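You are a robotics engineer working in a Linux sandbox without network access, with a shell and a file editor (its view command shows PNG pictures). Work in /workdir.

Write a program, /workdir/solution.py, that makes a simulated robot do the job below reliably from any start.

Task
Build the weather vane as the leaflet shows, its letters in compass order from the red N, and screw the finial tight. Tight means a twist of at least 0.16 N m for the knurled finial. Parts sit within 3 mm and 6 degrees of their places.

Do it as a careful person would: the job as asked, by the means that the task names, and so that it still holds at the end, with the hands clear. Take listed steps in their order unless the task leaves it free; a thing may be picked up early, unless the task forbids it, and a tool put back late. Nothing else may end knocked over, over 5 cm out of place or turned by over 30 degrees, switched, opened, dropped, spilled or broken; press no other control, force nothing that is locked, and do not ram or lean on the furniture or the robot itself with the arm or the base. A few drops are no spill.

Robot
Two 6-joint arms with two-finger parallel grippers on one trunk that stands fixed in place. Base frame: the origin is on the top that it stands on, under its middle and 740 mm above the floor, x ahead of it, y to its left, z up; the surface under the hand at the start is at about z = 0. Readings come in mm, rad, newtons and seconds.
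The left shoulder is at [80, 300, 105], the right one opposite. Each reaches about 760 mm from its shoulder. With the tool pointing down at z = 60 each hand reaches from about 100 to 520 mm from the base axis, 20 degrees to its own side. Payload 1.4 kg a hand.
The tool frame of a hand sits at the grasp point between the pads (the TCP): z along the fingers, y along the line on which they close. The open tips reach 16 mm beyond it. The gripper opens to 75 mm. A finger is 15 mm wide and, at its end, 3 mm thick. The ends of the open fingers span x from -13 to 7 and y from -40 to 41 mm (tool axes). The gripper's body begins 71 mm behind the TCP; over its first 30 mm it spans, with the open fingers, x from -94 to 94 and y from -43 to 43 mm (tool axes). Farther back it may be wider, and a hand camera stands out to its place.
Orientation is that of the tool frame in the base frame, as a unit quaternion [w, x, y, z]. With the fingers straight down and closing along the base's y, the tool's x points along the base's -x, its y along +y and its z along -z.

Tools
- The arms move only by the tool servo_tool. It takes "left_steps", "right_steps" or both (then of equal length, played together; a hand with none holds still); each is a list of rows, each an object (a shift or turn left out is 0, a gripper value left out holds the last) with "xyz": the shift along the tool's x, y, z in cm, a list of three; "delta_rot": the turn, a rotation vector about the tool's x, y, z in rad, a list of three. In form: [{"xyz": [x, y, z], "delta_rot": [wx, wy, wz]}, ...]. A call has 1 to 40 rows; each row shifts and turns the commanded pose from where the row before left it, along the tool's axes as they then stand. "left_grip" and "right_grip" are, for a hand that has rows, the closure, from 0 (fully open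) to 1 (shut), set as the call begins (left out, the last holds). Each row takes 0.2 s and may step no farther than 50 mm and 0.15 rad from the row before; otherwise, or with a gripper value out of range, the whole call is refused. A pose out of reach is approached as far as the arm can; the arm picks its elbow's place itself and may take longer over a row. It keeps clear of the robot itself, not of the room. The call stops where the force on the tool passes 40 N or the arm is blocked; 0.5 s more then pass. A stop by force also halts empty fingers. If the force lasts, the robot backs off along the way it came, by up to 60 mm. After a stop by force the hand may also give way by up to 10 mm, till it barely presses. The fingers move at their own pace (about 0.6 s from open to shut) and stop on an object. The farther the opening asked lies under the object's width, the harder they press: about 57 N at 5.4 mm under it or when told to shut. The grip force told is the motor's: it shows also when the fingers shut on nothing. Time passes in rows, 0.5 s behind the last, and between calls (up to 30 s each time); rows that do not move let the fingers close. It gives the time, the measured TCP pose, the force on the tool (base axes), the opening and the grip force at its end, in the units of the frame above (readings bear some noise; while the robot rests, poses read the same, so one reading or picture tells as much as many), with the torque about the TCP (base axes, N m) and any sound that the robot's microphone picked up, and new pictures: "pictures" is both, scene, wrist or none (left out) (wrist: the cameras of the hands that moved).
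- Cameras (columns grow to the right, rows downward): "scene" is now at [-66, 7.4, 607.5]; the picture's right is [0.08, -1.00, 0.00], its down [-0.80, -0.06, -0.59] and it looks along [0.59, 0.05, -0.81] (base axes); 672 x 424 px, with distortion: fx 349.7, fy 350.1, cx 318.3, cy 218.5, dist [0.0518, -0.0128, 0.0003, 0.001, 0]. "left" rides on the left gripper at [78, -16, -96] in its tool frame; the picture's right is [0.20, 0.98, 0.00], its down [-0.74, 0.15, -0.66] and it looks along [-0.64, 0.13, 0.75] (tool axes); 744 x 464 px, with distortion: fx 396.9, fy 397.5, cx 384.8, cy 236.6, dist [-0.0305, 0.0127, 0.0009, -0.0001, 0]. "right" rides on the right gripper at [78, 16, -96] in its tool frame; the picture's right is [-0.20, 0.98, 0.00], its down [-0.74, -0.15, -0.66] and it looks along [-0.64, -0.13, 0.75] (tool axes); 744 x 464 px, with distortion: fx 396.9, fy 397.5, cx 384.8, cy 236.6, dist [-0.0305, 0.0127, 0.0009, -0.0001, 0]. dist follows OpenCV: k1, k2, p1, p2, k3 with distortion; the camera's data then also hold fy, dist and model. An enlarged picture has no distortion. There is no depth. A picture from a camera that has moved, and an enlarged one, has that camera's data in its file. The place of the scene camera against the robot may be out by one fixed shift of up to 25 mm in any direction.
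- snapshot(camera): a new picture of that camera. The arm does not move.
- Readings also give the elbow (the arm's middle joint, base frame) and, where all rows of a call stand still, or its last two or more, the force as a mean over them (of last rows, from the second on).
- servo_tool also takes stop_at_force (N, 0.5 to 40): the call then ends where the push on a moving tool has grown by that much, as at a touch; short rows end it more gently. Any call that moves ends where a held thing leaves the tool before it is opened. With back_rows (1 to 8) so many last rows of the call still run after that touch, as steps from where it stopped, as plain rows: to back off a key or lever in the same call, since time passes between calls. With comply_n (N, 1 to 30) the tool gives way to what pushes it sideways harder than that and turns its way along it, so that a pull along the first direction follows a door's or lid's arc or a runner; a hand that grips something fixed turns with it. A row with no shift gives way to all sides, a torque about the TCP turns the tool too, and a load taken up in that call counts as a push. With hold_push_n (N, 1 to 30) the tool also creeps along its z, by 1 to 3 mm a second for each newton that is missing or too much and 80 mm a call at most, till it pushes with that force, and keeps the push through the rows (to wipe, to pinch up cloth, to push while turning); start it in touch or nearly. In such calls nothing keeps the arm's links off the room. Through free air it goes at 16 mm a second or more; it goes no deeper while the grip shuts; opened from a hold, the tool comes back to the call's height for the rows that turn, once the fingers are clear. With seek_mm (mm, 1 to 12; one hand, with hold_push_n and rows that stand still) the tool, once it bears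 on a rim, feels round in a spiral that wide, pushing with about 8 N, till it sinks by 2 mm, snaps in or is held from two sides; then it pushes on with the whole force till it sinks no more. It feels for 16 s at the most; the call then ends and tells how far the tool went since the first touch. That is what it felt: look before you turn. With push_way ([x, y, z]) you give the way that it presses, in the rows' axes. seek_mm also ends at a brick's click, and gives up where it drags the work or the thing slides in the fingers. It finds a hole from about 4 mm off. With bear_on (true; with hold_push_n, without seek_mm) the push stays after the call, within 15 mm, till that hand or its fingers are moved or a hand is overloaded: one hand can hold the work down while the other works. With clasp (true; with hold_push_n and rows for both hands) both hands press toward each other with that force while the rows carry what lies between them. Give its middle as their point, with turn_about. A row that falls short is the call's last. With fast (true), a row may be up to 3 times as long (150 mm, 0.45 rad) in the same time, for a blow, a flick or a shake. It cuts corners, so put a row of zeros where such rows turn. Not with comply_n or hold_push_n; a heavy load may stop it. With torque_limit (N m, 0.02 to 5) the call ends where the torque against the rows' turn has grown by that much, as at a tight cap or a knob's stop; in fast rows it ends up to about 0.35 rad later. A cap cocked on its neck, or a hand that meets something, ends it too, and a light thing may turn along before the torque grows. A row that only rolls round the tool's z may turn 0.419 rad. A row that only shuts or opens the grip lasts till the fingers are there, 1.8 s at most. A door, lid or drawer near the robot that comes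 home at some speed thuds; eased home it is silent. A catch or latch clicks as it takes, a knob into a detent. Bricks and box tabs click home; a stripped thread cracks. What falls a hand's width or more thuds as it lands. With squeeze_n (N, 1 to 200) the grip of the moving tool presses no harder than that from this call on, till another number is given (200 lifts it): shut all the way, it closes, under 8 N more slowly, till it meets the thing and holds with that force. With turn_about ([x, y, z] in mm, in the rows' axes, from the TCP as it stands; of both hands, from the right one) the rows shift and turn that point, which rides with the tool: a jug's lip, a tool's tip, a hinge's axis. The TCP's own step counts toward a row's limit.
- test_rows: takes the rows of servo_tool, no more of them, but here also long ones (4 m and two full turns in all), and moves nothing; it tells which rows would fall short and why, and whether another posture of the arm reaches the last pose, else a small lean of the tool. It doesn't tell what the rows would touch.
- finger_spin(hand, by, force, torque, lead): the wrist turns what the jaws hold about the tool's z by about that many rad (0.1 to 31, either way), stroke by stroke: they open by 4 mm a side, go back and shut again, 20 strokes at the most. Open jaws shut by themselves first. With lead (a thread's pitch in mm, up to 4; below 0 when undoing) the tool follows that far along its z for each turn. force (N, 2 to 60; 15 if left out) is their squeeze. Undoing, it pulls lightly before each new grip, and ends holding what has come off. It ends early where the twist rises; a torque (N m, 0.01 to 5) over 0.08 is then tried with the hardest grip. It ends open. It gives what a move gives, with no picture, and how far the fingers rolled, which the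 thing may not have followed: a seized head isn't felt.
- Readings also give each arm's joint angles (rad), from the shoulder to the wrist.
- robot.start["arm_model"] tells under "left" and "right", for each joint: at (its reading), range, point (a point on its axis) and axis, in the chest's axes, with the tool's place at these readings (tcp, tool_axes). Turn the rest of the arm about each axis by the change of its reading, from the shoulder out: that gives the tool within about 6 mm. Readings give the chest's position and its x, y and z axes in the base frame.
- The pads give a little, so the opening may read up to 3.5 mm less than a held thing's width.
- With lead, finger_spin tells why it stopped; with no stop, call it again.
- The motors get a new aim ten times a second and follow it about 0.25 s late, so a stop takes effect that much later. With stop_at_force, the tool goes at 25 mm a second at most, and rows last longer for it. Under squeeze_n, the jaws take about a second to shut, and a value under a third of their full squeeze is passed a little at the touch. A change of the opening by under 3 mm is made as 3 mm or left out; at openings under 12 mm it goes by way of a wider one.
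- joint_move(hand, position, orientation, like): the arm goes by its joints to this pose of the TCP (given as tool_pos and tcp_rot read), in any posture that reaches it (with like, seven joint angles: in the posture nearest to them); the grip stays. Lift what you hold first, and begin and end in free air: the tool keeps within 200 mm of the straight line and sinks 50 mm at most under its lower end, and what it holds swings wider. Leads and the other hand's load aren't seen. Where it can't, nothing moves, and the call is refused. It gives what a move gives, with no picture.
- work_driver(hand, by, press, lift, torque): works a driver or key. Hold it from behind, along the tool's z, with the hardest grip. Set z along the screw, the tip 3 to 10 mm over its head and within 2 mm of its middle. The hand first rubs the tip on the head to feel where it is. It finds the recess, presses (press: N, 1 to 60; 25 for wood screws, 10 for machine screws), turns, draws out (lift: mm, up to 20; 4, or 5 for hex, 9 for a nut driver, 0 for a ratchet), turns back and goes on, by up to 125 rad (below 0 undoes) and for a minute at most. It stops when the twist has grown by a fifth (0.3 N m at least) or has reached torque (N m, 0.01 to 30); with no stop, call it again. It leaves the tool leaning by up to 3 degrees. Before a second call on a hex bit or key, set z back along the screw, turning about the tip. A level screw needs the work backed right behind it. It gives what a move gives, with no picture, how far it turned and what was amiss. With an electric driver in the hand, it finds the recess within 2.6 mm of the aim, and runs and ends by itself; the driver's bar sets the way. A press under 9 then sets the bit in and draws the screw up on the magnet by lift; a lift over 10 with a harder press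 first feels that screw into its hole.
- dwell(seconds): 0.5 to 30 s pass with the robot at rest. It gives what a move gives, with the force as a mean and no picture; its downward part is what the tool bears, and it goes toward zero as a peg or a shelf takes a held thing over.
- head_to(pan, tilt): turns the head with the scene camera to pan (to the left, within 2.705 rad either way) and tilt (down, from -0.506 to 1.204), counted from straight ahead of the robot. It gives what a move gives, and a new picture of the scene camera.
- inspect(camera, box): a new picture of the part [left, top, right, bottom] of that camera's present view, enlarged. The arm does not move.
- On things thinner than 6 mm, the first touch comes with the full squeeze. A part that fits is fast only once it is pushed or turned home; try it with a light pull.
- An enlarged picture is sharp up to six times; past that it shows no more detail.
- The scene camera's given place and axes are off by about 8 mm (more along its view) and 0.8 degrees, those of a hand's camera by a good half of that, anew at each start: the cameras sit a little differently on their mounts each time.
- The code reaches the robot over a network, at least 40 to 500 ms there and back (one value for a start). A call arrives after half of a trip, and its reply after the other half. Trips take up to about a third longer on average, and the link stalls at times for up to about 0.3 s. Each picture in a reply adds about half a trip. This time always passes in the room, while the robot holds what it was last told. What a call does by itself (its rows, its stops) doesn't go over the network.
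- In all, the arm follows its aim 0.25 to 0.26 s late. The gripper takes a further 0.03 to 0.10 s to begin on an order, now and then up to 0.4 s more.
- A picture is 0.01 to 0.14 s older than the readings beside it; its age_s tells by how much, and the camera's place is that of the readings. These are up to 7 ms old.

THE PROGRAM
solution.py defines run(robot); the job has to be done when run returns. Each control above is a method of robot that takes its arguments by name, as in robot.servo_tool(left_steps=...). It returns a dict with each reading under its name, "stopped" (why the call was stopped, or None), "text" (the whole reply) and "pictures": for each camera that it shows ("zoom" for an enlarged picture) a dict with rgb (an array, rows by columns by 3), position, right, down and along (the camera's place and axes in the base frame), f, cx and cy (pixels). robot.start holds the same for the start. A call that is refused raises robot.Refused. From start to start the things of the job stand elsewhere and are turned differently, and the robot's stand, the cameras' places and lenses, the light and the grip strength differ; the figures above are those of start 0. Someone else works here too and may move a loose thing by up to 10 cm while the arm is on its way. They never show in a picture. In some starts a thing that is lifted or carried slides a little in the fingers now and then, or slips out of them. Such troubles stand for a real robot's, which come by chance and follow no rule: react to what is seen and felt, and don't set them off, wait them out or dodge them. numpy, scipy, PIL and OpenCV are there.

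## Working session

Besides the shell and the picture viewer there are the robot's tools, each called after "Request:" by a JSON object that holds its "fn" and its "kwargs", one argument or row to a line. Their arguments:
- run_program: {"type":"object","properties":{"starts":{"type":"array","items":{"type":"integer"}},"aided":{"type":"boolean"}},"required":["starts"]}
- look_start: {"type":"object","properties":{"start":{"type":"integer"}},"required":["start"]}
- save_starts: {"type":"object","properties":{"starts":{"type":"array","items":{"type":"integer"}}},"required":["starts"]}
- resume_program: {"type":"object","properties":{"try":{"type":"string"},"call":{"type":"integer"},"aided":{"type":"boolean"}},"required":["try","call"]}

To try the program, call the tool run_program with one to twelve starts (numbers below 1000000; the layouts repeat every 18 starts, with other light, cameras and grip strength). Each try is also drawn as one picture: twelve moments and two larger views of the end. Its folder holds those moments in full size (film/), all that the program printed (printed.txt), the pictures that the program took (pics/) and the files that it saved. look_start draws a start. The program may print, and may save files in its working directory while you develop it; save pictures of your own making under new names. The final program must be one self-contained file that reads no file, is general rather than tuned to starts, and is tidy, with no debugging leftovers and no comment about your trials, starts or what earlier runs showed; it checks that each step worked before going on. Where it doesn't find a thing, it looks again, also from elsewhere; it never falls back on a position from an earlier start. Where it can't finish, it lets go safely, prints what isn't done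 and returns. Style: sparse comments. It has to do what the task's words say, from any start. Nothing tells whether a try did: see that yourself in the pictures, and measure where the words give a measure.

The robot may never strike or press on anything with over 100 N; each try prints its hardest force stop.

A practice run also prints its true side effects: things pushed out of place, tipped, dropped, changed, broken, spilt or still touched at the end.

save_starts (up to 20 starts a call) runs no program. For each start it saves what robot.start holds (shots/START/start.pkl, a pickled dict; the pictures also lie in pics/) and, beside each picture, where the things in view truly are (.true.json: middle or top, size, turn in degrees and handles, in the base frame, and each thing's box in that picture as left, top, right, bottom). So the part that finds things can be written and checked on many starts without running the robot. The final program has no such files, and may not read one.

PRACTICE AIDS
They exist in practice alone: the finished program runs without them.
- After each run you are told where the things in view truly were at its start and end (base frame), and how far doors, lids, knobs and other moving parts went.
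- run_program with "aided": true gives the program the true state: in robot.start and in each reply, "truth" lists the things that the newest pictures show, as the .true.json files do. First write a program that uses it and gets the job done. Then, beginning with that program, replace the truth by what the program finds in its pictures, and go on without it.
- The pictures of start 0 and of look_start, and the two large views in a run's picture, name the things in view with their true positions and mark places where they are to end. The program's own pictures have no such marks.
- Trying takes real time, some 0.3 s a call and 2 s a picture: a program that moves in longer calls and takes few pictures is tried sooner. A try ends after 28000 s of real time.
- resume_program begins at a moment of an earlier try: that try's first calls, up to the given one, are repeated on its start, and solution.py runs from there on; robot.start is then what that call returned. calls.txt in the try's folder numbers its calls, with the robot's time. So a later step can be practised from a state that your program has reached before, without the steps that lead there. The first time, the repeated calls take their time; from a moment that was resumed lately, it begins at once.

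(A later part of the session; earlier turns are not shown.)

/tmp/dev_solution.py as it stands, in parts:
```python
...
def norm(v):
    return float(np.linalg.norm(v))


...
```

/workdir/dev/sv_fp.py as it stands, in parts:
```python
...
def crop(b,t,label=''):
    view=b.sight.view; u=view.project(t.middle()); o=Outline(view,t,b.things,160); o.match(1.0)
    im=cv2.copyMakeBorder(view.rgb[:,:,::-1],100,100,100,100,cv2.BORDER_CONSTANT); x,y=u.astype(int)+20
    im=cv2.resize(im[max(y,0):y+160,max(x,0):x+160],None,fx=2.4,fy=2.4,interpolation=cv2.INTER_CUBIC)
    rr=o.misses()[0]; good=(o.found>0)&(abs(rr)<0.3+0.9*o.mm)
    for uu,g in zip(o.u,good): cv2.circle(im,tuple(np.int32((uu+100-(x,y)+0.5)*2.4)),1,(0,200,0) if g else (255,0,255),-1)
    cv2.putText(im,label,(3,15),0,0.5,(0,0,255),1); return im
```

View /tmp/foot1006.png

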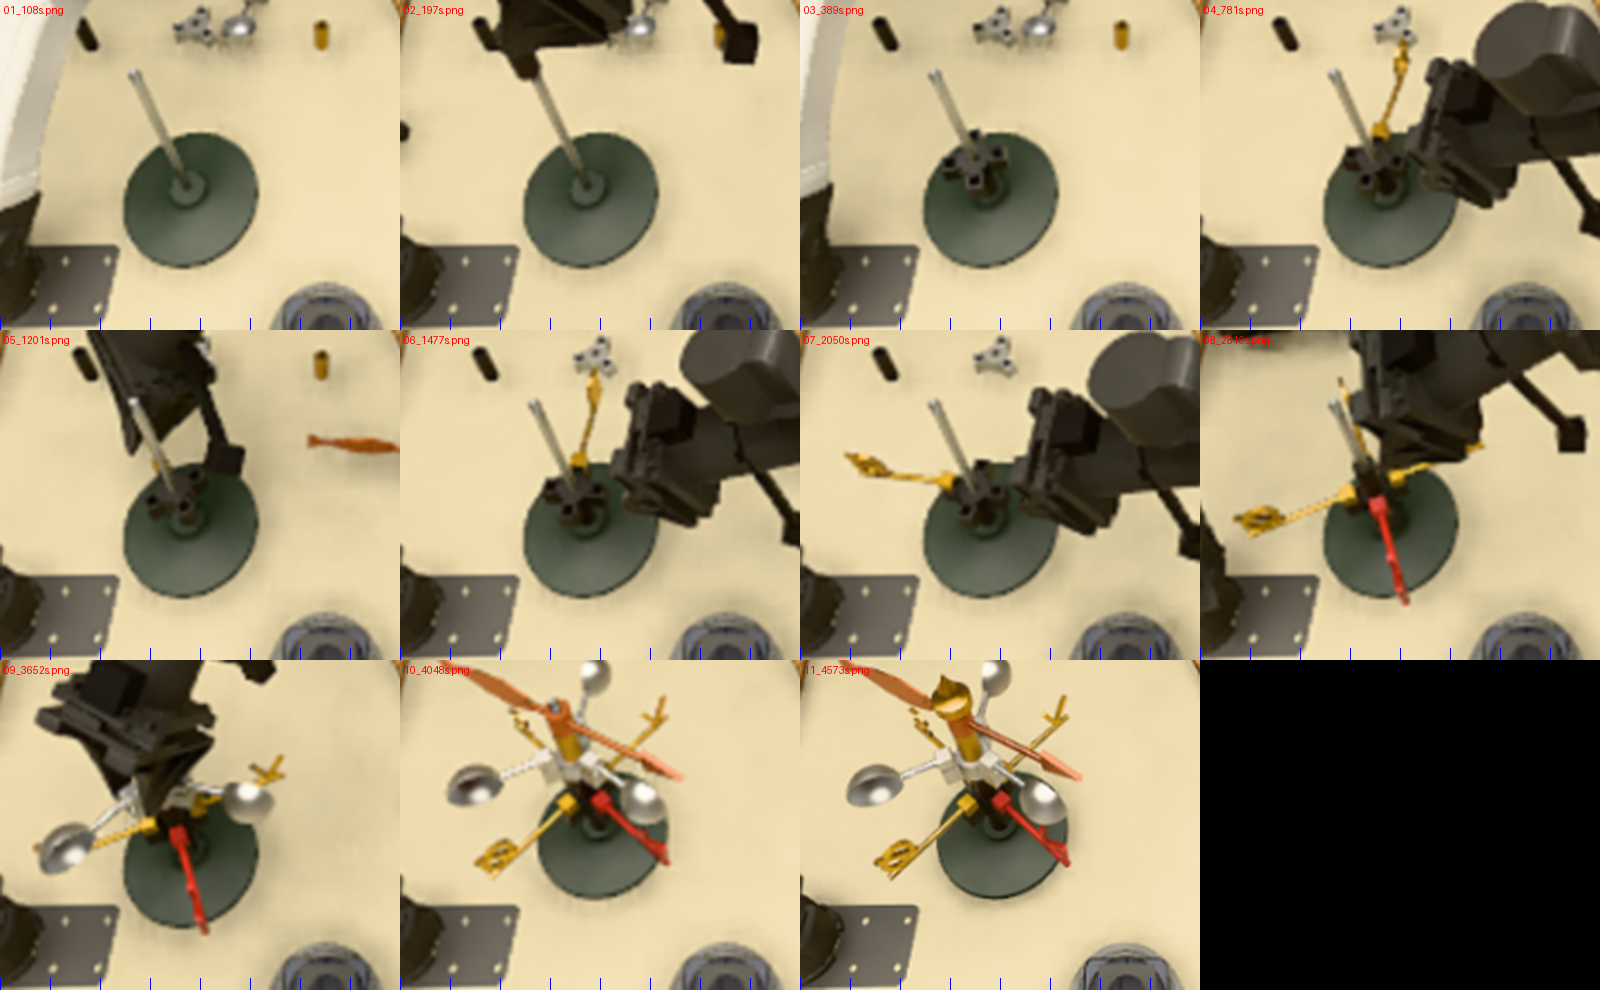

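```bash
cd /workdir && python3 - <<'E'
import numpy as np
runs={
1006:dict(foot=(165,128),N=(125,82,-131),E=(120,168,139),S=(205,173,49),W=(211,88,-41),hub=49),
1007:dict(foot=(241,-7),N=(187,20,153),E=(269,46,63),S=(295,-35,-27),W=(214,-62,-117),hub=153),
1008:dict(foot=(393,93),N=(362,41,-121),E=(342,124,149),S=(425,145,59),W=(445,62,-31),hub=149),
1009:dict(foot=(380,16),N=(397,74,74),E=(322,32,164),S=(364,-43,-106),W=(439,-1,-16),hub=-106),
1010:dict(foot=(220,79),N=(164,101,159),E=(242,135,69),S=(276,57,-21),W=(198,23,-111),hub=-111),
1011:dict(foot=(334,30),N=(275,45,166),E=(348,89,76),S=(392,15,-14),W=(319,-29,-104),hub=-14)}
for s,r in runs.items():
    f=np.array(r['foot'])
    b={k:np.degrees(np.arctan2(*(np.array(r[k][:2])-f)[::-1])) for k in 'NESW'}
    print(s,{k:round((b['N']-b[k])%360) for k in 'NESW'},{k:round(float(np.linalg.norm(np.array(r[k][:2])-f))) for k in 'NESW'})
E
```

```text
1006 {'N': 0, 'E': 91, 'S': 181, 'W': 270} {'N': 61, 'E': 60, 'S': 60, 'W': 61}
1007 {'N': 0, 'E': 91, 'S': 181, 'W': 270} {'N': 60, 'E': 60, 'S': 61, 'W': 61}
1008 {'N': 0, 'E': 90, 'S': 181, 'W': 270} {'N': 61, 'E': 60, 'S': 61, 'W': 61}
1009 {'N': 0, 'E': 269, 'S': 179, 'W': 90} {'N': 60, 'E': 60, 'S': 61, 'W': 61}
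1010 {'N': 0, 'E': 90, 'S': 180, 'W': 270} {'N': 60, 'E': 60, 'S': 60, 'W': 60}
1011 {'N': 0, 'E': 89, 'S': 180, 'W': 270} {'N': 61, 'E': 61, 'S': 60, 'W': 61}
```

```bash
cd /workdir && cat src/l_build.py && python3 - <<'E'
from PIL import Image, ImageDraw
import glob
fs=sorted(glob.glob('runs/054_start1009/film/*.png'))
m=Image.new('RGB',(480*4,330*3))
for k,f in enumerate(fs):
    i=Image.open(f).convert('RGB'); w,h=i.size
    c=i.crop((int(.1*w),int(.15*h),int(.7*w),int(.81*h))).resize((480,330),Image.LANCZOS)
    ImageDraw.Draw(c).text((4,4),f.split('/')[-1],fill=(255,0,0))
    m.paste(c,((k%4)*480,(k//4)*330))
m.save('/tmp/f1009.png')
E
```

```text
# ---------------------------------------------------------------- the job

EASY, FAIR, POOR, PATIENCE = 7.0, 15.0, 36.0, 8


class Builder(Worker):
    def __init__(self, rig, bench):
        super().__init__(rig, bench)
        self.tight, self.searched, self.round = False, False, 0

    def due(self):
        """The host of the next parts by the leaflet, and their kinds."""
        bench = self.bench
        stack = bench.on(bench.foot)
        for hub in stack:
            riders = [t.kind for t in bench.on(hub)]
            if len(riders) < WAYS.get(hub.kind, 0):
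                return hub, [CUP] if hub.kind is HUB3 else [kind for kind in LETTERS if kind not in riders]
        return bench.foot, list(STACK[len(stack):len(stack) + 1])

    def sites(self, kind, host):
        """Where a part of a kind may go on a host; on the foot, that is with any turn about the mast."""
        if host is self.bench.foot:
            seat = self.bench.seat_of(kind)
            entry, way = (MAST_TOP - seat[2, 3], 'screw' if kind is FINIAL else 'slide') if kind in STACK else (PEG, 'peg')
            return [Site(host, S @ seat, entry, way) for S in turns(24)]
        angles = np.arange(WAYS[host.kind]) * host.kind.period
        for rider in self.bench.on(host):
            at = heading(rider.T[:3, 3])
            if kind is CUP:
                angles = angles[abs(wrap(angles - at)) > 0.5]
            else:
                angles = angles[abs(wrap(angles - at + (LETTERS.index(kind) - LETTERS.index(rider.kind)) * PI / 2)) < 0.5]
        return [Site(host, pose(R=rz(a)) @ SOCKET, PEG, 'peg') for a in angles]

    def overhang(self, kind):
        """What will stand out from the vane by the time that a part of a kind is taken."""
        level = self.bench.seat_of(kind)[2, 3]
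        return self.bench.swept([k for k in (CUP, *LETTERS) if self.bench.seat_of(k)[2, 3] <= level and kind not in LETTERS], True)

    def onward_cost(self, part, without=(), early=False):
        """What it would cost to fit a part from where it lies, with its hub turned to suit."""
        bench, kind = self.bench, part.kind
        free = [t for t in bench.fitted() if kind not in STACK and any(s.kind is (HUB3 if kind is CUP else HUB4) for s in t.chain())]
        options = pick_options(bench, part, without, self.overhang(kind) if early else ())
        return plan_transfer(bench, part, options, self.sites(kind, bench.foot), [*free, *without]).cost

    def next_cost(self, part):
        return min(self.onward_cost(part), 15 + pick_cost(pick_options(self.bench, part)))

    def risk(self, part):
        """What it will cost to pick a part up once the vane has grown."""
        return pick_cost(pick_options(self.bench, part, extra=self.overhang(part.kind)))

    def clearing(self, kinds):
        """The move, if any is needed, that takes a later part from where the growing vane would shut it in."""
        bench = self.bench
        for part in [t for t in bench.on(None) if t.kind in PARTS and t.kind not in kinds and t.clearings < 2]:
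            later = self.risk(part)
            options = pick_options(bench, part) if later > 5.5 else []
            if pick_cost(options) + 1.5 < later:
                plan = plan_put_down(bench, part, options, lambda: self.onward_cost(part, early=True), self.round)
                if plan.cost < np.inf:
                    return plan
        return None

    def choose(self, parts, host):
        """The best next move: straight to the vane, after a turn of the hub, by way of the table, clearing a neighbour, or a shove."""
        bench = self.bench
        options = {part: pick_options(bench, part) for part in parts}
        best = cheaper(plan_transfer(bench, part, options[part], self.sites(part.kind, host)) for part in parts)
        if best.cost > EASY and host is not bench.foot:
            best = self.turn_first(best, options, host)
        for part in parts:
            if best.cost > FAIR:
                plan = plan_put_down(bench, part, options[part], lambda: self.onward_cost(part) + 3, self.round)
                best = cheaper([best, plan])
        for part in parts:
            near = [t for t in bench.on(None) if t.kind in PARTS and t.clearings < 3 and t not in parts and norm(t.middle() - part.middle()) < t.solid.radius + 110]
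            for other in near if best.cost > FAIR else []:
                cost = self.onward_cost(part, [other])
                if cost + 5 < best.cost:
                    best = cheaper([best, plan_put_down(bench, other, pick_options(bench, other), lambda: cost + 3 + self.risk(other), self.round)])
        for part in parts:
            if part.shoves < 7 and (best.cost == np.inf or best.cost > POOR and pick_cost(options[part]) > POOR / 2):
                best = cheaper([best, plan_shove(bench, part, lambda: 10 + self.next_cost(part))])
        return best

    def turn_first(self, best, options, hub):
        """The best plan so far, or a better one for which the hub is turned first."""
        plans = [plan for part in options for plan in plan_with_turn(self.bench, part, options[part], self.sites(part.kind, hub))]
        for plan in sorted(plans, key=lambda plan: plan.cost)[:8]:
            if plan.cost >= best.cost or not plan.turn:
                break
            plan.sweep = self.choose_sweep(hub, plan.turn)
            plan.cost += max(0.0, plan.sweep.cost - 8) / 2
            best = cheaper([best, plan])
        return best

    def choose_sweep(self, hub, turn):
        """Leads a hub through as much of a turn as a hand does well at once."""
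        plans = [plan_sweep(self.bench, hub, turn / parts) for parts in (1, 1.5, 2, 3, 4.5) if parts == 1 or abs(turn / parts) > 0.3]
        return min(plans, key=lambda plan: plan.cost + 5 * abs(turn / (plan.turn or 1e-6)))

    def begin(self):
        """Calibrates the hands' cameras, parks the arms and surveys the table."""
        for hand, arm in self.arms.items():
            arm.follow([vec(arm.q[0], -0.35, 1.7, 1.25, 0, 0)], 200)
            arm.sync(arm.order)
            arm.follow([vec(-0.3 * SIDE[hand], -0.2, 1.9, 1.3, 0, 0)], 200, learn=0.7)
            self.calibrate_camera(arm)
            arm.follow([vec(SIDE[hand], -0.3, 1.5, 1.3, 0, 0), PARK[hand]], 220, learn=0.7)
        self.rig.turn_head(0.0, 0.9)
        self.bench.survey()
        for arm in self.arms.values():
            self.calibrate_arm(arm)

    def deliver(self, arm, host, kinds, wish=None):
        """Takes a held part to the vane if it is due and can get there, or has the other hand turn its hub, or lays it down."""
        bench, part = self.bench, arm.held
        if bench.on(host) and host is not bench.foot:
            self.find_hub(host, [arm.other()])
        options = [(arm, inv(part.T)[None], vec(arm.width), vec(0), np.eye(4)[None])]
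        plan, limit = Plan(), max(FAIR, wish.cost + 5 if wish else 0)
        if wish and wish.site.way == 'lay':
            plan = plan_transfer(bench, part, options, [wish.site])
        elif part.kind in kinds:
            plan = plan_transfer(bench, part, options, self.sites(part.kind, host))
            if plan.cost > limit and host is not bench.foot:
                plan = self.turn_first(plan, {part: options}, host)
        if plan.cost > limit:
            plan = cheaper([plan, plan_put_down(bench, part, options, lambda: 8 + min(40, self.onward_cost(part, early=True)), self.round)])
        for tilt in (0.3, 0.7, 1.1, 1.5):
            if plan.cost == np.inf:
                plan = plan_put_down(bench, part, options, lambda: min(20, self.risk(part)), self.round, tilt)
        if plan.cost == np.inf:
            raise Trouble(f'there is no place for the {part.kind.name}')
        note('DELIVER', plan.site.way, plan.cost, plan.height, plan.turn / DEG)  #dbg
        if plan.turn:
            self.sweep(host, plan.sweep)
        elif plan.site.way == 'lay':
            self.lay(plan)
        else:
            self.place(plan)

    def advance(self):
        """Makes the next move; gives False when there is none left."""
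        bench = self.bench
        host, kinds = self.due()
        for arm in self.arms.values():
            if arm.held:
                self.deliver(arm, host, kinds if arm.fumbles < 2 else [])
                return True
        if not kinds:
            return self.finish()
        for part in bench.on(None):
            if part.kind in PARTS and not part.checked:
                self.examine(part)
                return True
        parts = [t for t in bench.on(None) if t.kind in kinds]
        if bench.missing(PARTS) and not (parts and self.searched):
            self.searched = True
            self.look_around()
            if not any(t.kind in kinds for t in bench.on(None)):
                raise Trouble(f'the {kinds[0].name} is not found')
            return True
        plan = host is not bench.foot and self.clearing(kinds) or self.choose(parts, host)
        if plan.cost == np.inf:
            for part in parts:
                part.checked, part.quality = False, part.quality - 0.2
            raise Trouble(f'no hand gets at the {parts[0].kind.name}')
        note('PLAN', plan.part.kind.name, plan.arm.hand, *((plan.site.way, plan.cost, plan.width, plan.height, plan.turn / DEG) if plan.shove is None else ('SHOVE', plan.cost, plan.shove, plan.rest[:3, 3])))  #dbg
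        if plan.shove is not None:
            plan.part.shoves += 1
            self.shove(plan)
        elif plan.turn:
            self.sweep(host, plan.sweep)
        else:
            plan.part.clearings += plan.part.kind not in kinds
            if plan.site.way != 'lay':
                self.post_watcher(plan)
            self.pick(plan)
            self.deliver(plan.arm, host, kinds, plan)
        return True

    def finish(self):
        """Screws the finial tight and looks the vane over; gives True if something is left to do."""
        bench = self.bench
        if not self.tight:
            self.screw(bench.on(bench.foot)[-1])
            self.tight = True
        for arm in self.arms.values():
            self.park(arm)
        for hub in bench.on(bench.foot):
            for rider in bench.on(hub):
                rider.checked = False
        bench.review()
        return bool(self.due()[1])

    def get_clear(self, arm):
        """Lets go of nothing but air, and draws a hand back from whatever it is near."""
        if arm.held and arm.shut_past(arm.width):
            self.bench.things.remove(arm.held)
            arm.held = None
        if not arm.held and arm.opening < arm.width + PLAY:
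            arm.grip(arm.width + 2 * PLAY)
        if self.bench.obstacles(arm).of_arm(arm, arm.q[None], arm.opening, arm.load())[0] < 12:
            if arm.held:
                over_mast = arm.held.kind in STACK and norm((arm.held.world() - self.bench.foot.T)[:2, 3]) < 30
                arm.follow(arm.line(shifted(arm.frame.T, max(25, (MAST_TOP + 15 - arm.held.world()[2, 3]) * over_mast) * EZ)), 50)
            else:
                self.back_off(arm)

    def recover(self):
        """Gets the hands clear and looks at everything anew."""
        for step in (self.get_clear, self.park):
            for arm in self.arms.values():
                step(arm)
        self.bench.review()

    def build(self):
        """Works till the vane is complete or nothing gets better; gives what is left undone."""
        troubles, most, failed = 0, 0, None
        for self.round in range(self.round, 150):
            learnt = {arm: arm.fixes for arm in self.arms.values()}
            try:
                if self.bench.sight is None:
                    self.begin()
                elif failed:
                    self.recover()
                failed = None
                checkpoint(self)  #dbg
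                if not self.advance():
                    return None
            except Exception as trouble:
                note('TROUBLE', trouble if isinstance(trouble, Trouble) else traceback.format_exc())  #dbg
                failed, troubles = str(trouble), troubles + 1
                arm, q = self.rig.aim
                arm.mishaps.append(fk(arm, q))
                for arm in self.arms.values():
                    arm.fumbles += 1
                    if learnt[arm]:
                        arm.calibrate(learnt[arm])
            count = len(self.bench.fitted())
            most, troubles = max(most, count), troubles * (count <= most)
            if troubles > PATIENCE:
                break
        return failed or 'the moves ran out'

    def give_up(self):
        """Lays down what is held and parks the arms."""
        for arm in self.arms.values():
            for step in (self.get_clear, lambda arm: arm.held and self.deliver(arm, self.bench.foot, []), self.park):
                try:
                    step(arm)
                except Exception as trouble:
                    print(f'The {arm.hand} hand is not clear: {trouble}')


def run(robot):
    robot = Counted(robot)  #dbg
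    rig = Rig(robot)
    builder = Builder(rig, Bench(rig))
    why = builder.build()
    if why:
        builder.give_up()
        undone = Counter(PARTS) - Counter(t.kind for t in builder.bench.fitted())
        print(f'Stopped: {why}.')
        print('Not fitted:', ', '.join(kind.name for kind in undone.elements()) or 'nothing', '- the finial is', 'tight.' if builder.tight else 'not tight.')
    else:
        print('The weather vane is built and its finial is tight.')
    note('END', why, rig.reply['time_s'])  #dbg
```

View /tmp/f1009.png

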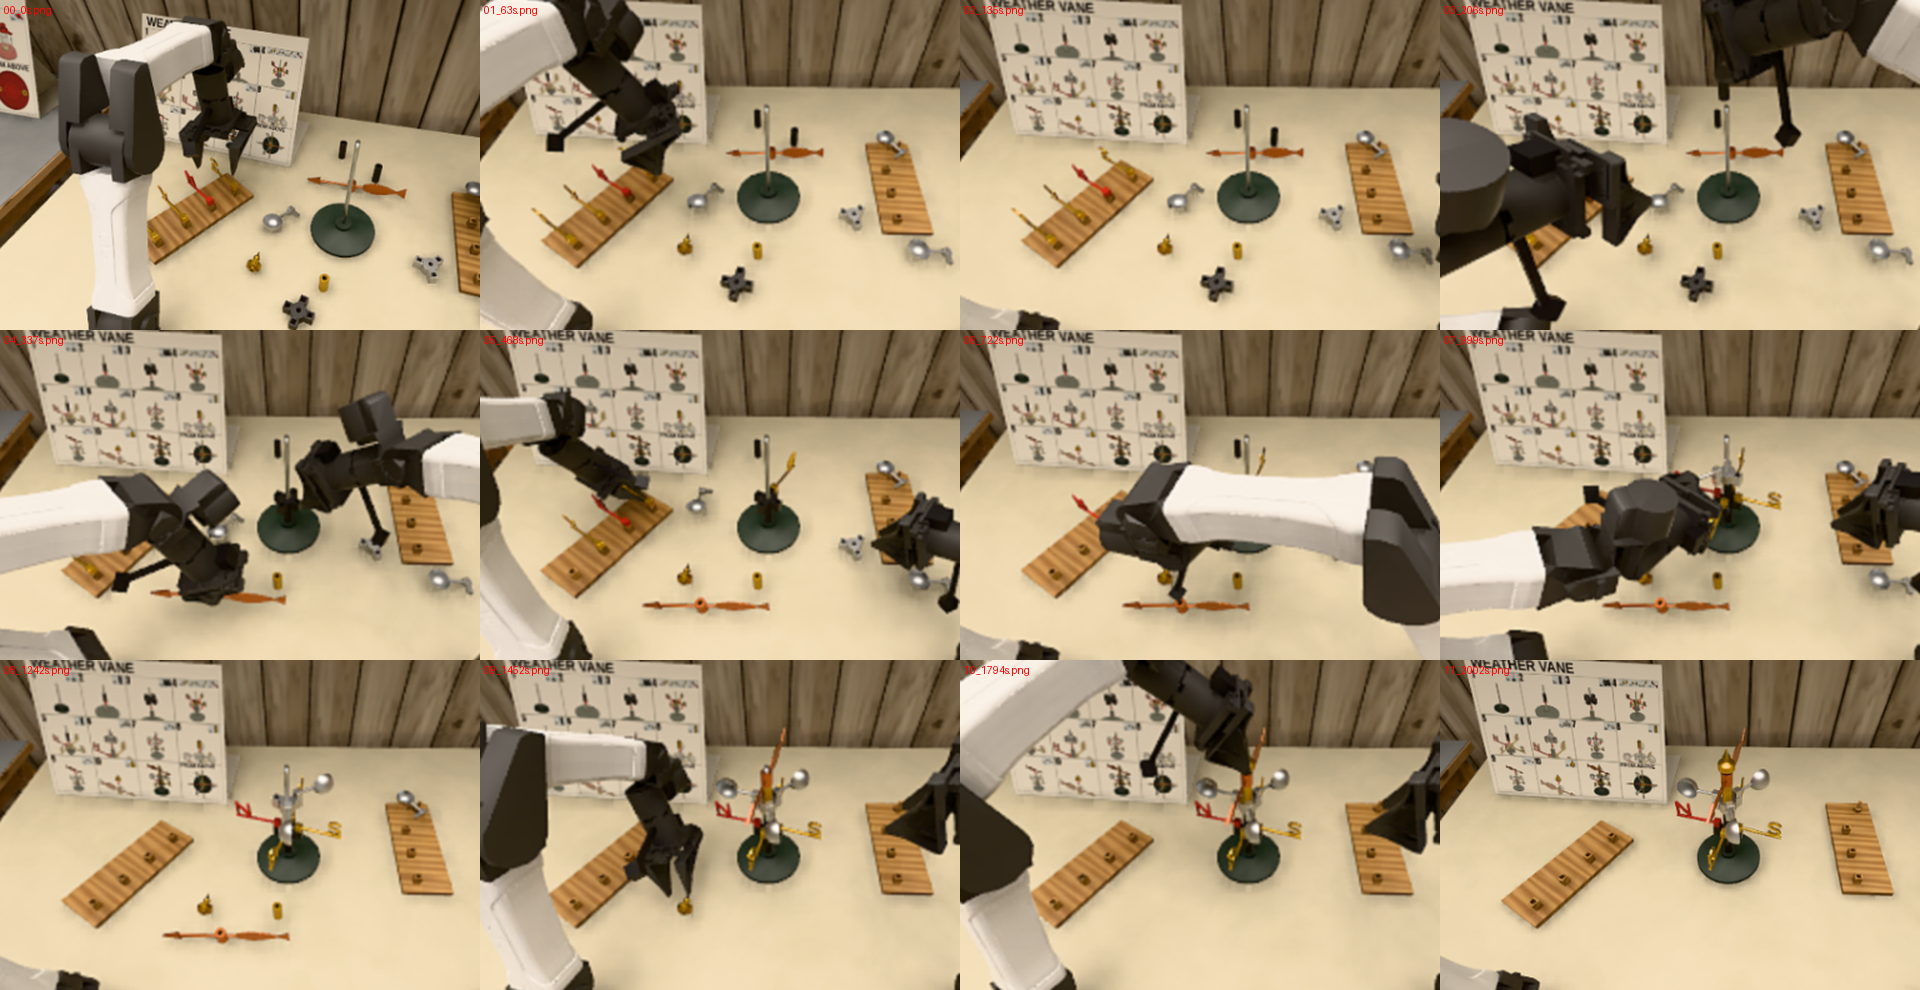

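```bash
cd /workdir && cat src/h_bench.py && grep -n "LETTERS" src/*.py | grep -v "^src/l_build\|^src/h_bench" | cut -c1-220
```

```text
# ---------------------------------------------------------------- what is known about the table

PARK = {hand: vec(1.75 * s, 0.1, 1.15, 1.35, 0, 0) for hand, s in SIDE.items()}
WAIT = {hand: vec(1.25 * s, -0.3, 1.75, 1.35, 0, 0) for hand, s in SIDE.items()}
BASES = np.vstack([POLE[:2]] + [beads(BASE[hand] + (0, s * y, 0), BASE[hand] + (0, s * y, z), r)
                                for hand, s in SIDE.items() for y, z, r in ((-70, 1, 48), (0, 110, 56))])
STANDING_KINDS = HUB3, HUB4, LONG_SLEEVE, BRASS_SLEEVE, LETTER_RACK, CUP_RACK
FAMILIES = [HUB4, LONG_SLEEVE, LONG_SLEEVE], [FISH], [FINIAL, BRASS_SLEEVE, *LETTERS[1:]], LETTERS[:1], [HUB3, CUP, CUP, CUP]
SHIFTING, PLANTED, SLIDING = (2, 2, 0.01, 0.01, 0.01, 0.01), (0.4, 0.4, 0.01, 0.01, 0.01, 0.01), (3, 3, 0.01, 0.01, 0.01, 2)
SEATED, PEGGED = (0.3, 0.3, 0.4, 1, 1, 4), (0.3, 0.3, 0.4, 1, 1, 2)
SOCKET, SAG = pose((SOCKET_R, 0, HUB_HEIGHT)), pose((0.2, 0, 0.4), ry(2.3 * DEG))


class Bench:
    def __init__(self, rig):
        self.rig, self.things, self.foot, self.wall, self.sight = rig, [], Thing(FOOT, pose()), 700.0, None
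        self.ghosts = []

    def on(self, host):
        return sorted((t for t in self.things if t.parent is host), key=lambda t: t.T[2, 3])

    def obstacles(self, arm, without=(), alone=False, extra=()):
        """What an arm has to keep clear of; alone takes the other arm to be out of the way."""
        other = arm.other()
        big = [POLE, beads(BASE[other.hand], BASE[other.hand] + 130 * EZ, 25)] + [other.balls()] * (not alone)
        big += [beads(self.foot.T[:3, 3], apply(self.foot.T, MAST_TOP * EZ), 25)] * (not arm.fixes)
        return Obstacles(np.vstack([t.balls() for t in self.things if t not in without and not (t is arm.held and t.parent)] + list(extra)), np.vstack(big), self.wall)

    def fitted(self):
        return [t for t in self.things if t is not self.foot and self.foot in t.chain()]

    def seat_of(self, kind):
        """Where the next part of a kind sits on the foot, apart from its turn about the mast."""
        if kind not in STACK:
            return pose(SEATS[STACK.index(HUB3 if kind is CUP else HUB4)] * EZ) @ SOCKET
        return pose(SEATS[STACK.index(kind, min(2, len(self.on(self.foot))) * (kind is LONG_SLEEVE))] * EZ)

    def swept(self, kinds, to_come=False):
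        """Balls that cover wherever parts of some kinds may swing to on the vane: the fitted ones, or also those to come."""
        kinds = set(kinds) if to_come else set(kinds) & {t.kind for t in self.fitted()}
        rings = {(round(norm(P[:2]) / 7) * 7, round(P[2] / 7) * 7) for kind in kinds for P in apply(self.seat_of(kind), kind.balls[:, :3])}
        return [np.c_[ring(r, z, r // 2 + 3) + self.foot.T[:3, 3], np.full(r // 2 + 3, 6)] for r, z in rings]

    def table_view(self):
        rig = self.rig
        u = np.clip(rig.pixels('scene', np.array([(x, y, 0) for x in (50, 730) for y in (-560, 560)])), 0, rig.size('scene'))
        low, high = u.min(0), u.max(0)
        half = rig.size('scene') / 2 * rig.lenses['scene']['f'] / 1100
        counts = np.ceil((high - low - 12) / (2 * half - 12)).astype(int)
        return stitch([rig.enlarge('scene', vec(x, y), half) for x, y in zip(*grid(*map(np.linspace, low + half, high - half, counts)))])

    def missing(self, kinds):
        kinds = list(kinds)
        for thing in self.things:
            if thing.kind in kinds:
                kinds.remove(thing.kind)
        return kinds

    def hunt(self, sight):
        for leaning, least in ((False, 0.66), (True, 0.45)):
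            for kinds in FAMILIES:
                self.things += sight.hunt(self.missing(kinds), self.things, BASES, leaning, least, self.ghosts)

    def find_foot(self, sight):
        view, foot = sight.view, self.foot
        for seed in sight.seeds(sight.colours['green'] & (sight.table > 0) & ~sight.mask(self.leaflet_balls()), 30, 1):
            foot.T = pose(view.on_level(seed, 12) * (1, 1, 0))
            Fit([sight.silhouettes('green')], [foot], search=25, reaches=WIDE_REACHES, loose={foot: (30, 30, 20, 1.2, 1.2, 1)})
            foot.quality = Fit([view], [foot], reaches=(2.5, 1.5, 1), loose={foot: (9, 9, 9, 1.2, 1.2, 1)}).support()

    def leaflet_balls(self):
        return np.vstack([BASES] + [t.balls() for t in self.things if t.kind is LEAFLET])

    def survey(self):
        whole = self.rig.enlarge('scene', vec(0, 0), self.rig.size('scene'))
        view = self.table_view()
        keep_survey(whole, view)  #dbg
        self.interpret(whole, view)

    def interpret(self, whole, view):
        """Finds everything on the table, and corrects the scene camera by it."""
        self.things = [self.foot]
        self.find_foot(Sight(view, 760))
        calibrate_scene(view, [self.foot], 45)
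        self.wall = find_wall(whole)
        self.sight = Sight(view, self.wall)
        self.things.append(find_leaflet(whole, self.wall))
        self.things += find_racks(self.sight, self.things, BASES, LETTERS)
        self.hunt(self.sight)
        flat = [t for t in self.things if t is self.foot or t.kind in STANDING_KINDS and t.T[2, 2] > 0.999 and t.quality > 0.55]
        pixels = {t: view.project(t.middle()) for t in self.things if t not in flat}
        calibrate_scene(view, flat, 4)
        for thing, u in pixels.items():
            thing.T = shifted(thing.T, view.on_level(u, thing.middle()[2]) - thing.middle())
        for thing in flat:
            thing.T = pose(thing.T[:3, 3] * (1, 1, 0), rz(heading(thing.T[:3, 0])))
        for thing in self.things:
            thing.checked = thing in flat or thing.kind in LETTERS
        show('survey', [view], self.things)  #dbg

    def review(self):
        """Checks what is known against new pictures, forgets what has gone, and hunts for what is missing."""
        view, foot = self.table_view(), self.foot
        self.sight = sight = Sight(view, self.wall)
        if sight.fill(foot, self.things[1:]) < 0.8 or Fit([view], [foot], reaches=(2, 1.2), others=self.things, loose={foot: SHIFTING}).support() < 0.5:
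            self.find_foot(sight)
            foot.T = pose(view.on_level(view.project(foot.T[:3, 3]), 0))
            Fit([view], [foot], reaches=(3, 2, 1.2), others=self.things, loose={foot: SHIFTING})
        close = self.rig.look('scene', apply(foot.T, np.vstack([ring(110, z, 8) for z in (80, 260)])), 10)
        for part in self.on(foot):
            if part.kind in (HUB3, HUB4, FISH):
                self.find_turn(part, [close], PI)
        for rack in [t for t in self.things if t.kind.colour == 'wood']:
            self.plant(rack)
        for thing in [t for t in self.things[2:] if t.parent is None or isinstance(t.parent, Thing) and not t.checked]:
            others = [t for t in self.things if t is not thing and norm(t.middle() - thing.middle()) < 400]
            fit = Fit([close if thing.parent else view], [thing], 4, (2.5, 1.8, 1.2), 200, others=others, loose={thing: (2, 2, 0.5, 1, 1, 2)})
            shown = fit.seen() > 0.35 * fit.outlines[0].whole
            note('review', thing.kind.name, fit.support(), shown, sight.fill(thing, others))  #dbg
            faults = sum([fit.support() < 0.42, fit.support() < 0.25, sight.fill(thing, others) < 0.25])
            if shown and faults > (thing.parent is not None):
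                self.things.remove(thing)
            elif thing.parent:
                thing.checked = True
            elif shown:
                thing.disturbed = False
            fit.undo()
        if sum(t.kind.colour == 'wood' for t in self.things) < 2:
            self.things = [t for t in self.things if t.kind.colour != 'wood']
            self.things += find_racks(sight, self.things, BASES, self.missing(LETTERS))
        for rack in [t for t in self.things if t.kind is LETTER_RACK]:
            self.things += letters_in(sight, rack.T, self.missing(LETTERS))
        self.hunt(sight)
        show('review', [view], self.things)  #dbg

    def socket_of(self, part):
        """The rack and the seat in it that a letter stands in, if it does."""
        racks = [t for t in self.things if t.kind is LETTER_RACK and part.kind in LETTERS and part.parent is None]
        return next(((rack, seat) for rack in racks for seat in RACK_SEATS if norm(apply(rack.T, seat) - part.T[:3, 3]) < 12), (None, None))

    def plant(self, stand):
        """Measures where the foot or a rack stands: a push or a pull may have moved it."""
        start, found, balls = stand.T, [], stand.balls()
        view = self.rig.look('scene', balls[balls[:, 2] < 15, :3], 36)
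        for search in (0, 30):
            fit = Fit([view], [stand], search, (3, 2, 1.2, 0.8), 300, others=self.things, loose={stand: SHIFTING if stand is self.foot else SLIDING})
            found.append((fit.support() * (fit.seen() > 100), stand.T))
            fit.undo()
            if found[-1][0] > 0.7:
                break
        support, T = max(found, key=lambda f: f[0])
        note('plant', stand.kind.name, [f[0] for f in found], fit.seen(), (T - start)[:2, 3], (heading(T[:3, 0]) - heading(start[:3, 0])) / DEG)  #dbg
        if support > 0.55:
            for letter in [t for t in self.things if self.socket_of(t)[0] is stand]:
                letter.T = T @ inv(start) @ letter.T
            stand.T = T

    def reseat(self):
        """Puts what is on the vane at its seat; a hub that is loaded on one side tips that way."""
        for part, seat in zip(self.on(self.foot), SEATS[:-1]):
            R, load = rz(heading(part.T[:3, 0])), np.zeros(3)
            for rider in self.on(part):
                at = heading(rider.T[:3, 3])
                rider.T = pose(R=rz(at - wrap(at, part.kind.period))) @ SOCKET @ SAG
                load += R @ rider.T[:3, 0]
            part.T = pose(seat * EZ, rot(1.5 * DEG * np.cross(EZ, load) / max(1.0, norm(load))) @ R)

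    def mounted(self, part, riders=False):
        """A part of the vane with what bears it, and how far a fit may move each of them."""
        self.reseat()
        bodies = part.chain()
        bodies += [t for hub in bodies[-2:-1] for t in self.on(hub) if riders and t is not part]
        return bodies, {body: (PLANTED, SEATED, PEGGED)[len(body.chain()) - 1] for body in bodies}

    def find_turn(self, part, views, span):
        """Finds how a part, with what it carries, is turned on the mast; the views may be a little off."""
        self.reseat()
        start, bodies = part.T, [part] + self.on(part)
        fixed = [t for t in [self.foot] + self.fitted() if t not in bodies]
        angles = np.arange(-span, span + 0.01, 0.04)
        scores = np.zeros(len(angles))
        for view in views:
            mm = norm(part.middle() - view.frame.world()[:3, 3]) / view.f
            scale, reach = max(1, round(0.9 / mm)), 2 if view.frame is self.rig.scene else 6
            red = np.log(view.smooth[..., 0] + 8) - np.log(view.smooth[..., 1] + 8) > 0.8
            round_parts = [Outline(view, t, fixed + bodies, 90) for t in fixed if t is self.foot or t.kind in ROUND]
            frame = sum(o.scores(scale, reach) for o in round_parts)
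            for k, angle in enumerate(angles):
                part.T = start @ pose(R=rz(angle))
                outlines = [Outline(view, body, fixed + bodies, 90, body is part) for body in bodies]
                total = frame + sum(o.scores(scale, reach) for o in outlines)
                scores[k] += total.max() - frame.max() - 0.16 * sum(o.weight.sum() for o in outlines)
                for o in [o for o in outlines if o.body.kind.colour == 'red']:
                    u = np.clip(view.project(o.body.balls()[:, :3]), 0, view.size - 1).astype(int)
                    scores[k] += 0.3 * o.weight.sum() * red[u[:, 1], u[:, 0]].mean()
            part.T = start
        best = angles[np.argmax(scores - 0.04 * np.ptp(scores) * abs(angles))]
        part.T = start @ pose(R=rz(best))
        note('turn', part.kind.name, best / DEG, max(scores), np.median(scores))  #dbg
src/c_parts.py:136:LETTERS = [make_letter('north letter', 'red', [(57.7, 44.6), (57.7, 11.8), (82.3, 44.6), (82.3, 11.8)]),
src/c_parts.py:141:PARTS = [*STACK, *LETTERS, CUP, CUP, CUP]
src/c_parts.py:167:        (LETTERS, tipped(EY, -EY), rolled((-0.35, 0, 0.35), 18), 2 * PI),
src/g_find.py:219:            steep = max(0.0, abs(thing.T[2, 0]) - 0.35) * (thing.kind in (CUP, FISH, *LETTERS))
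src/j_look.py:174:        obstacles = self.bench.obstacles(arm, alone=True, extra=self.bench.swept([CUP, FISH, *LETTERS]))
```

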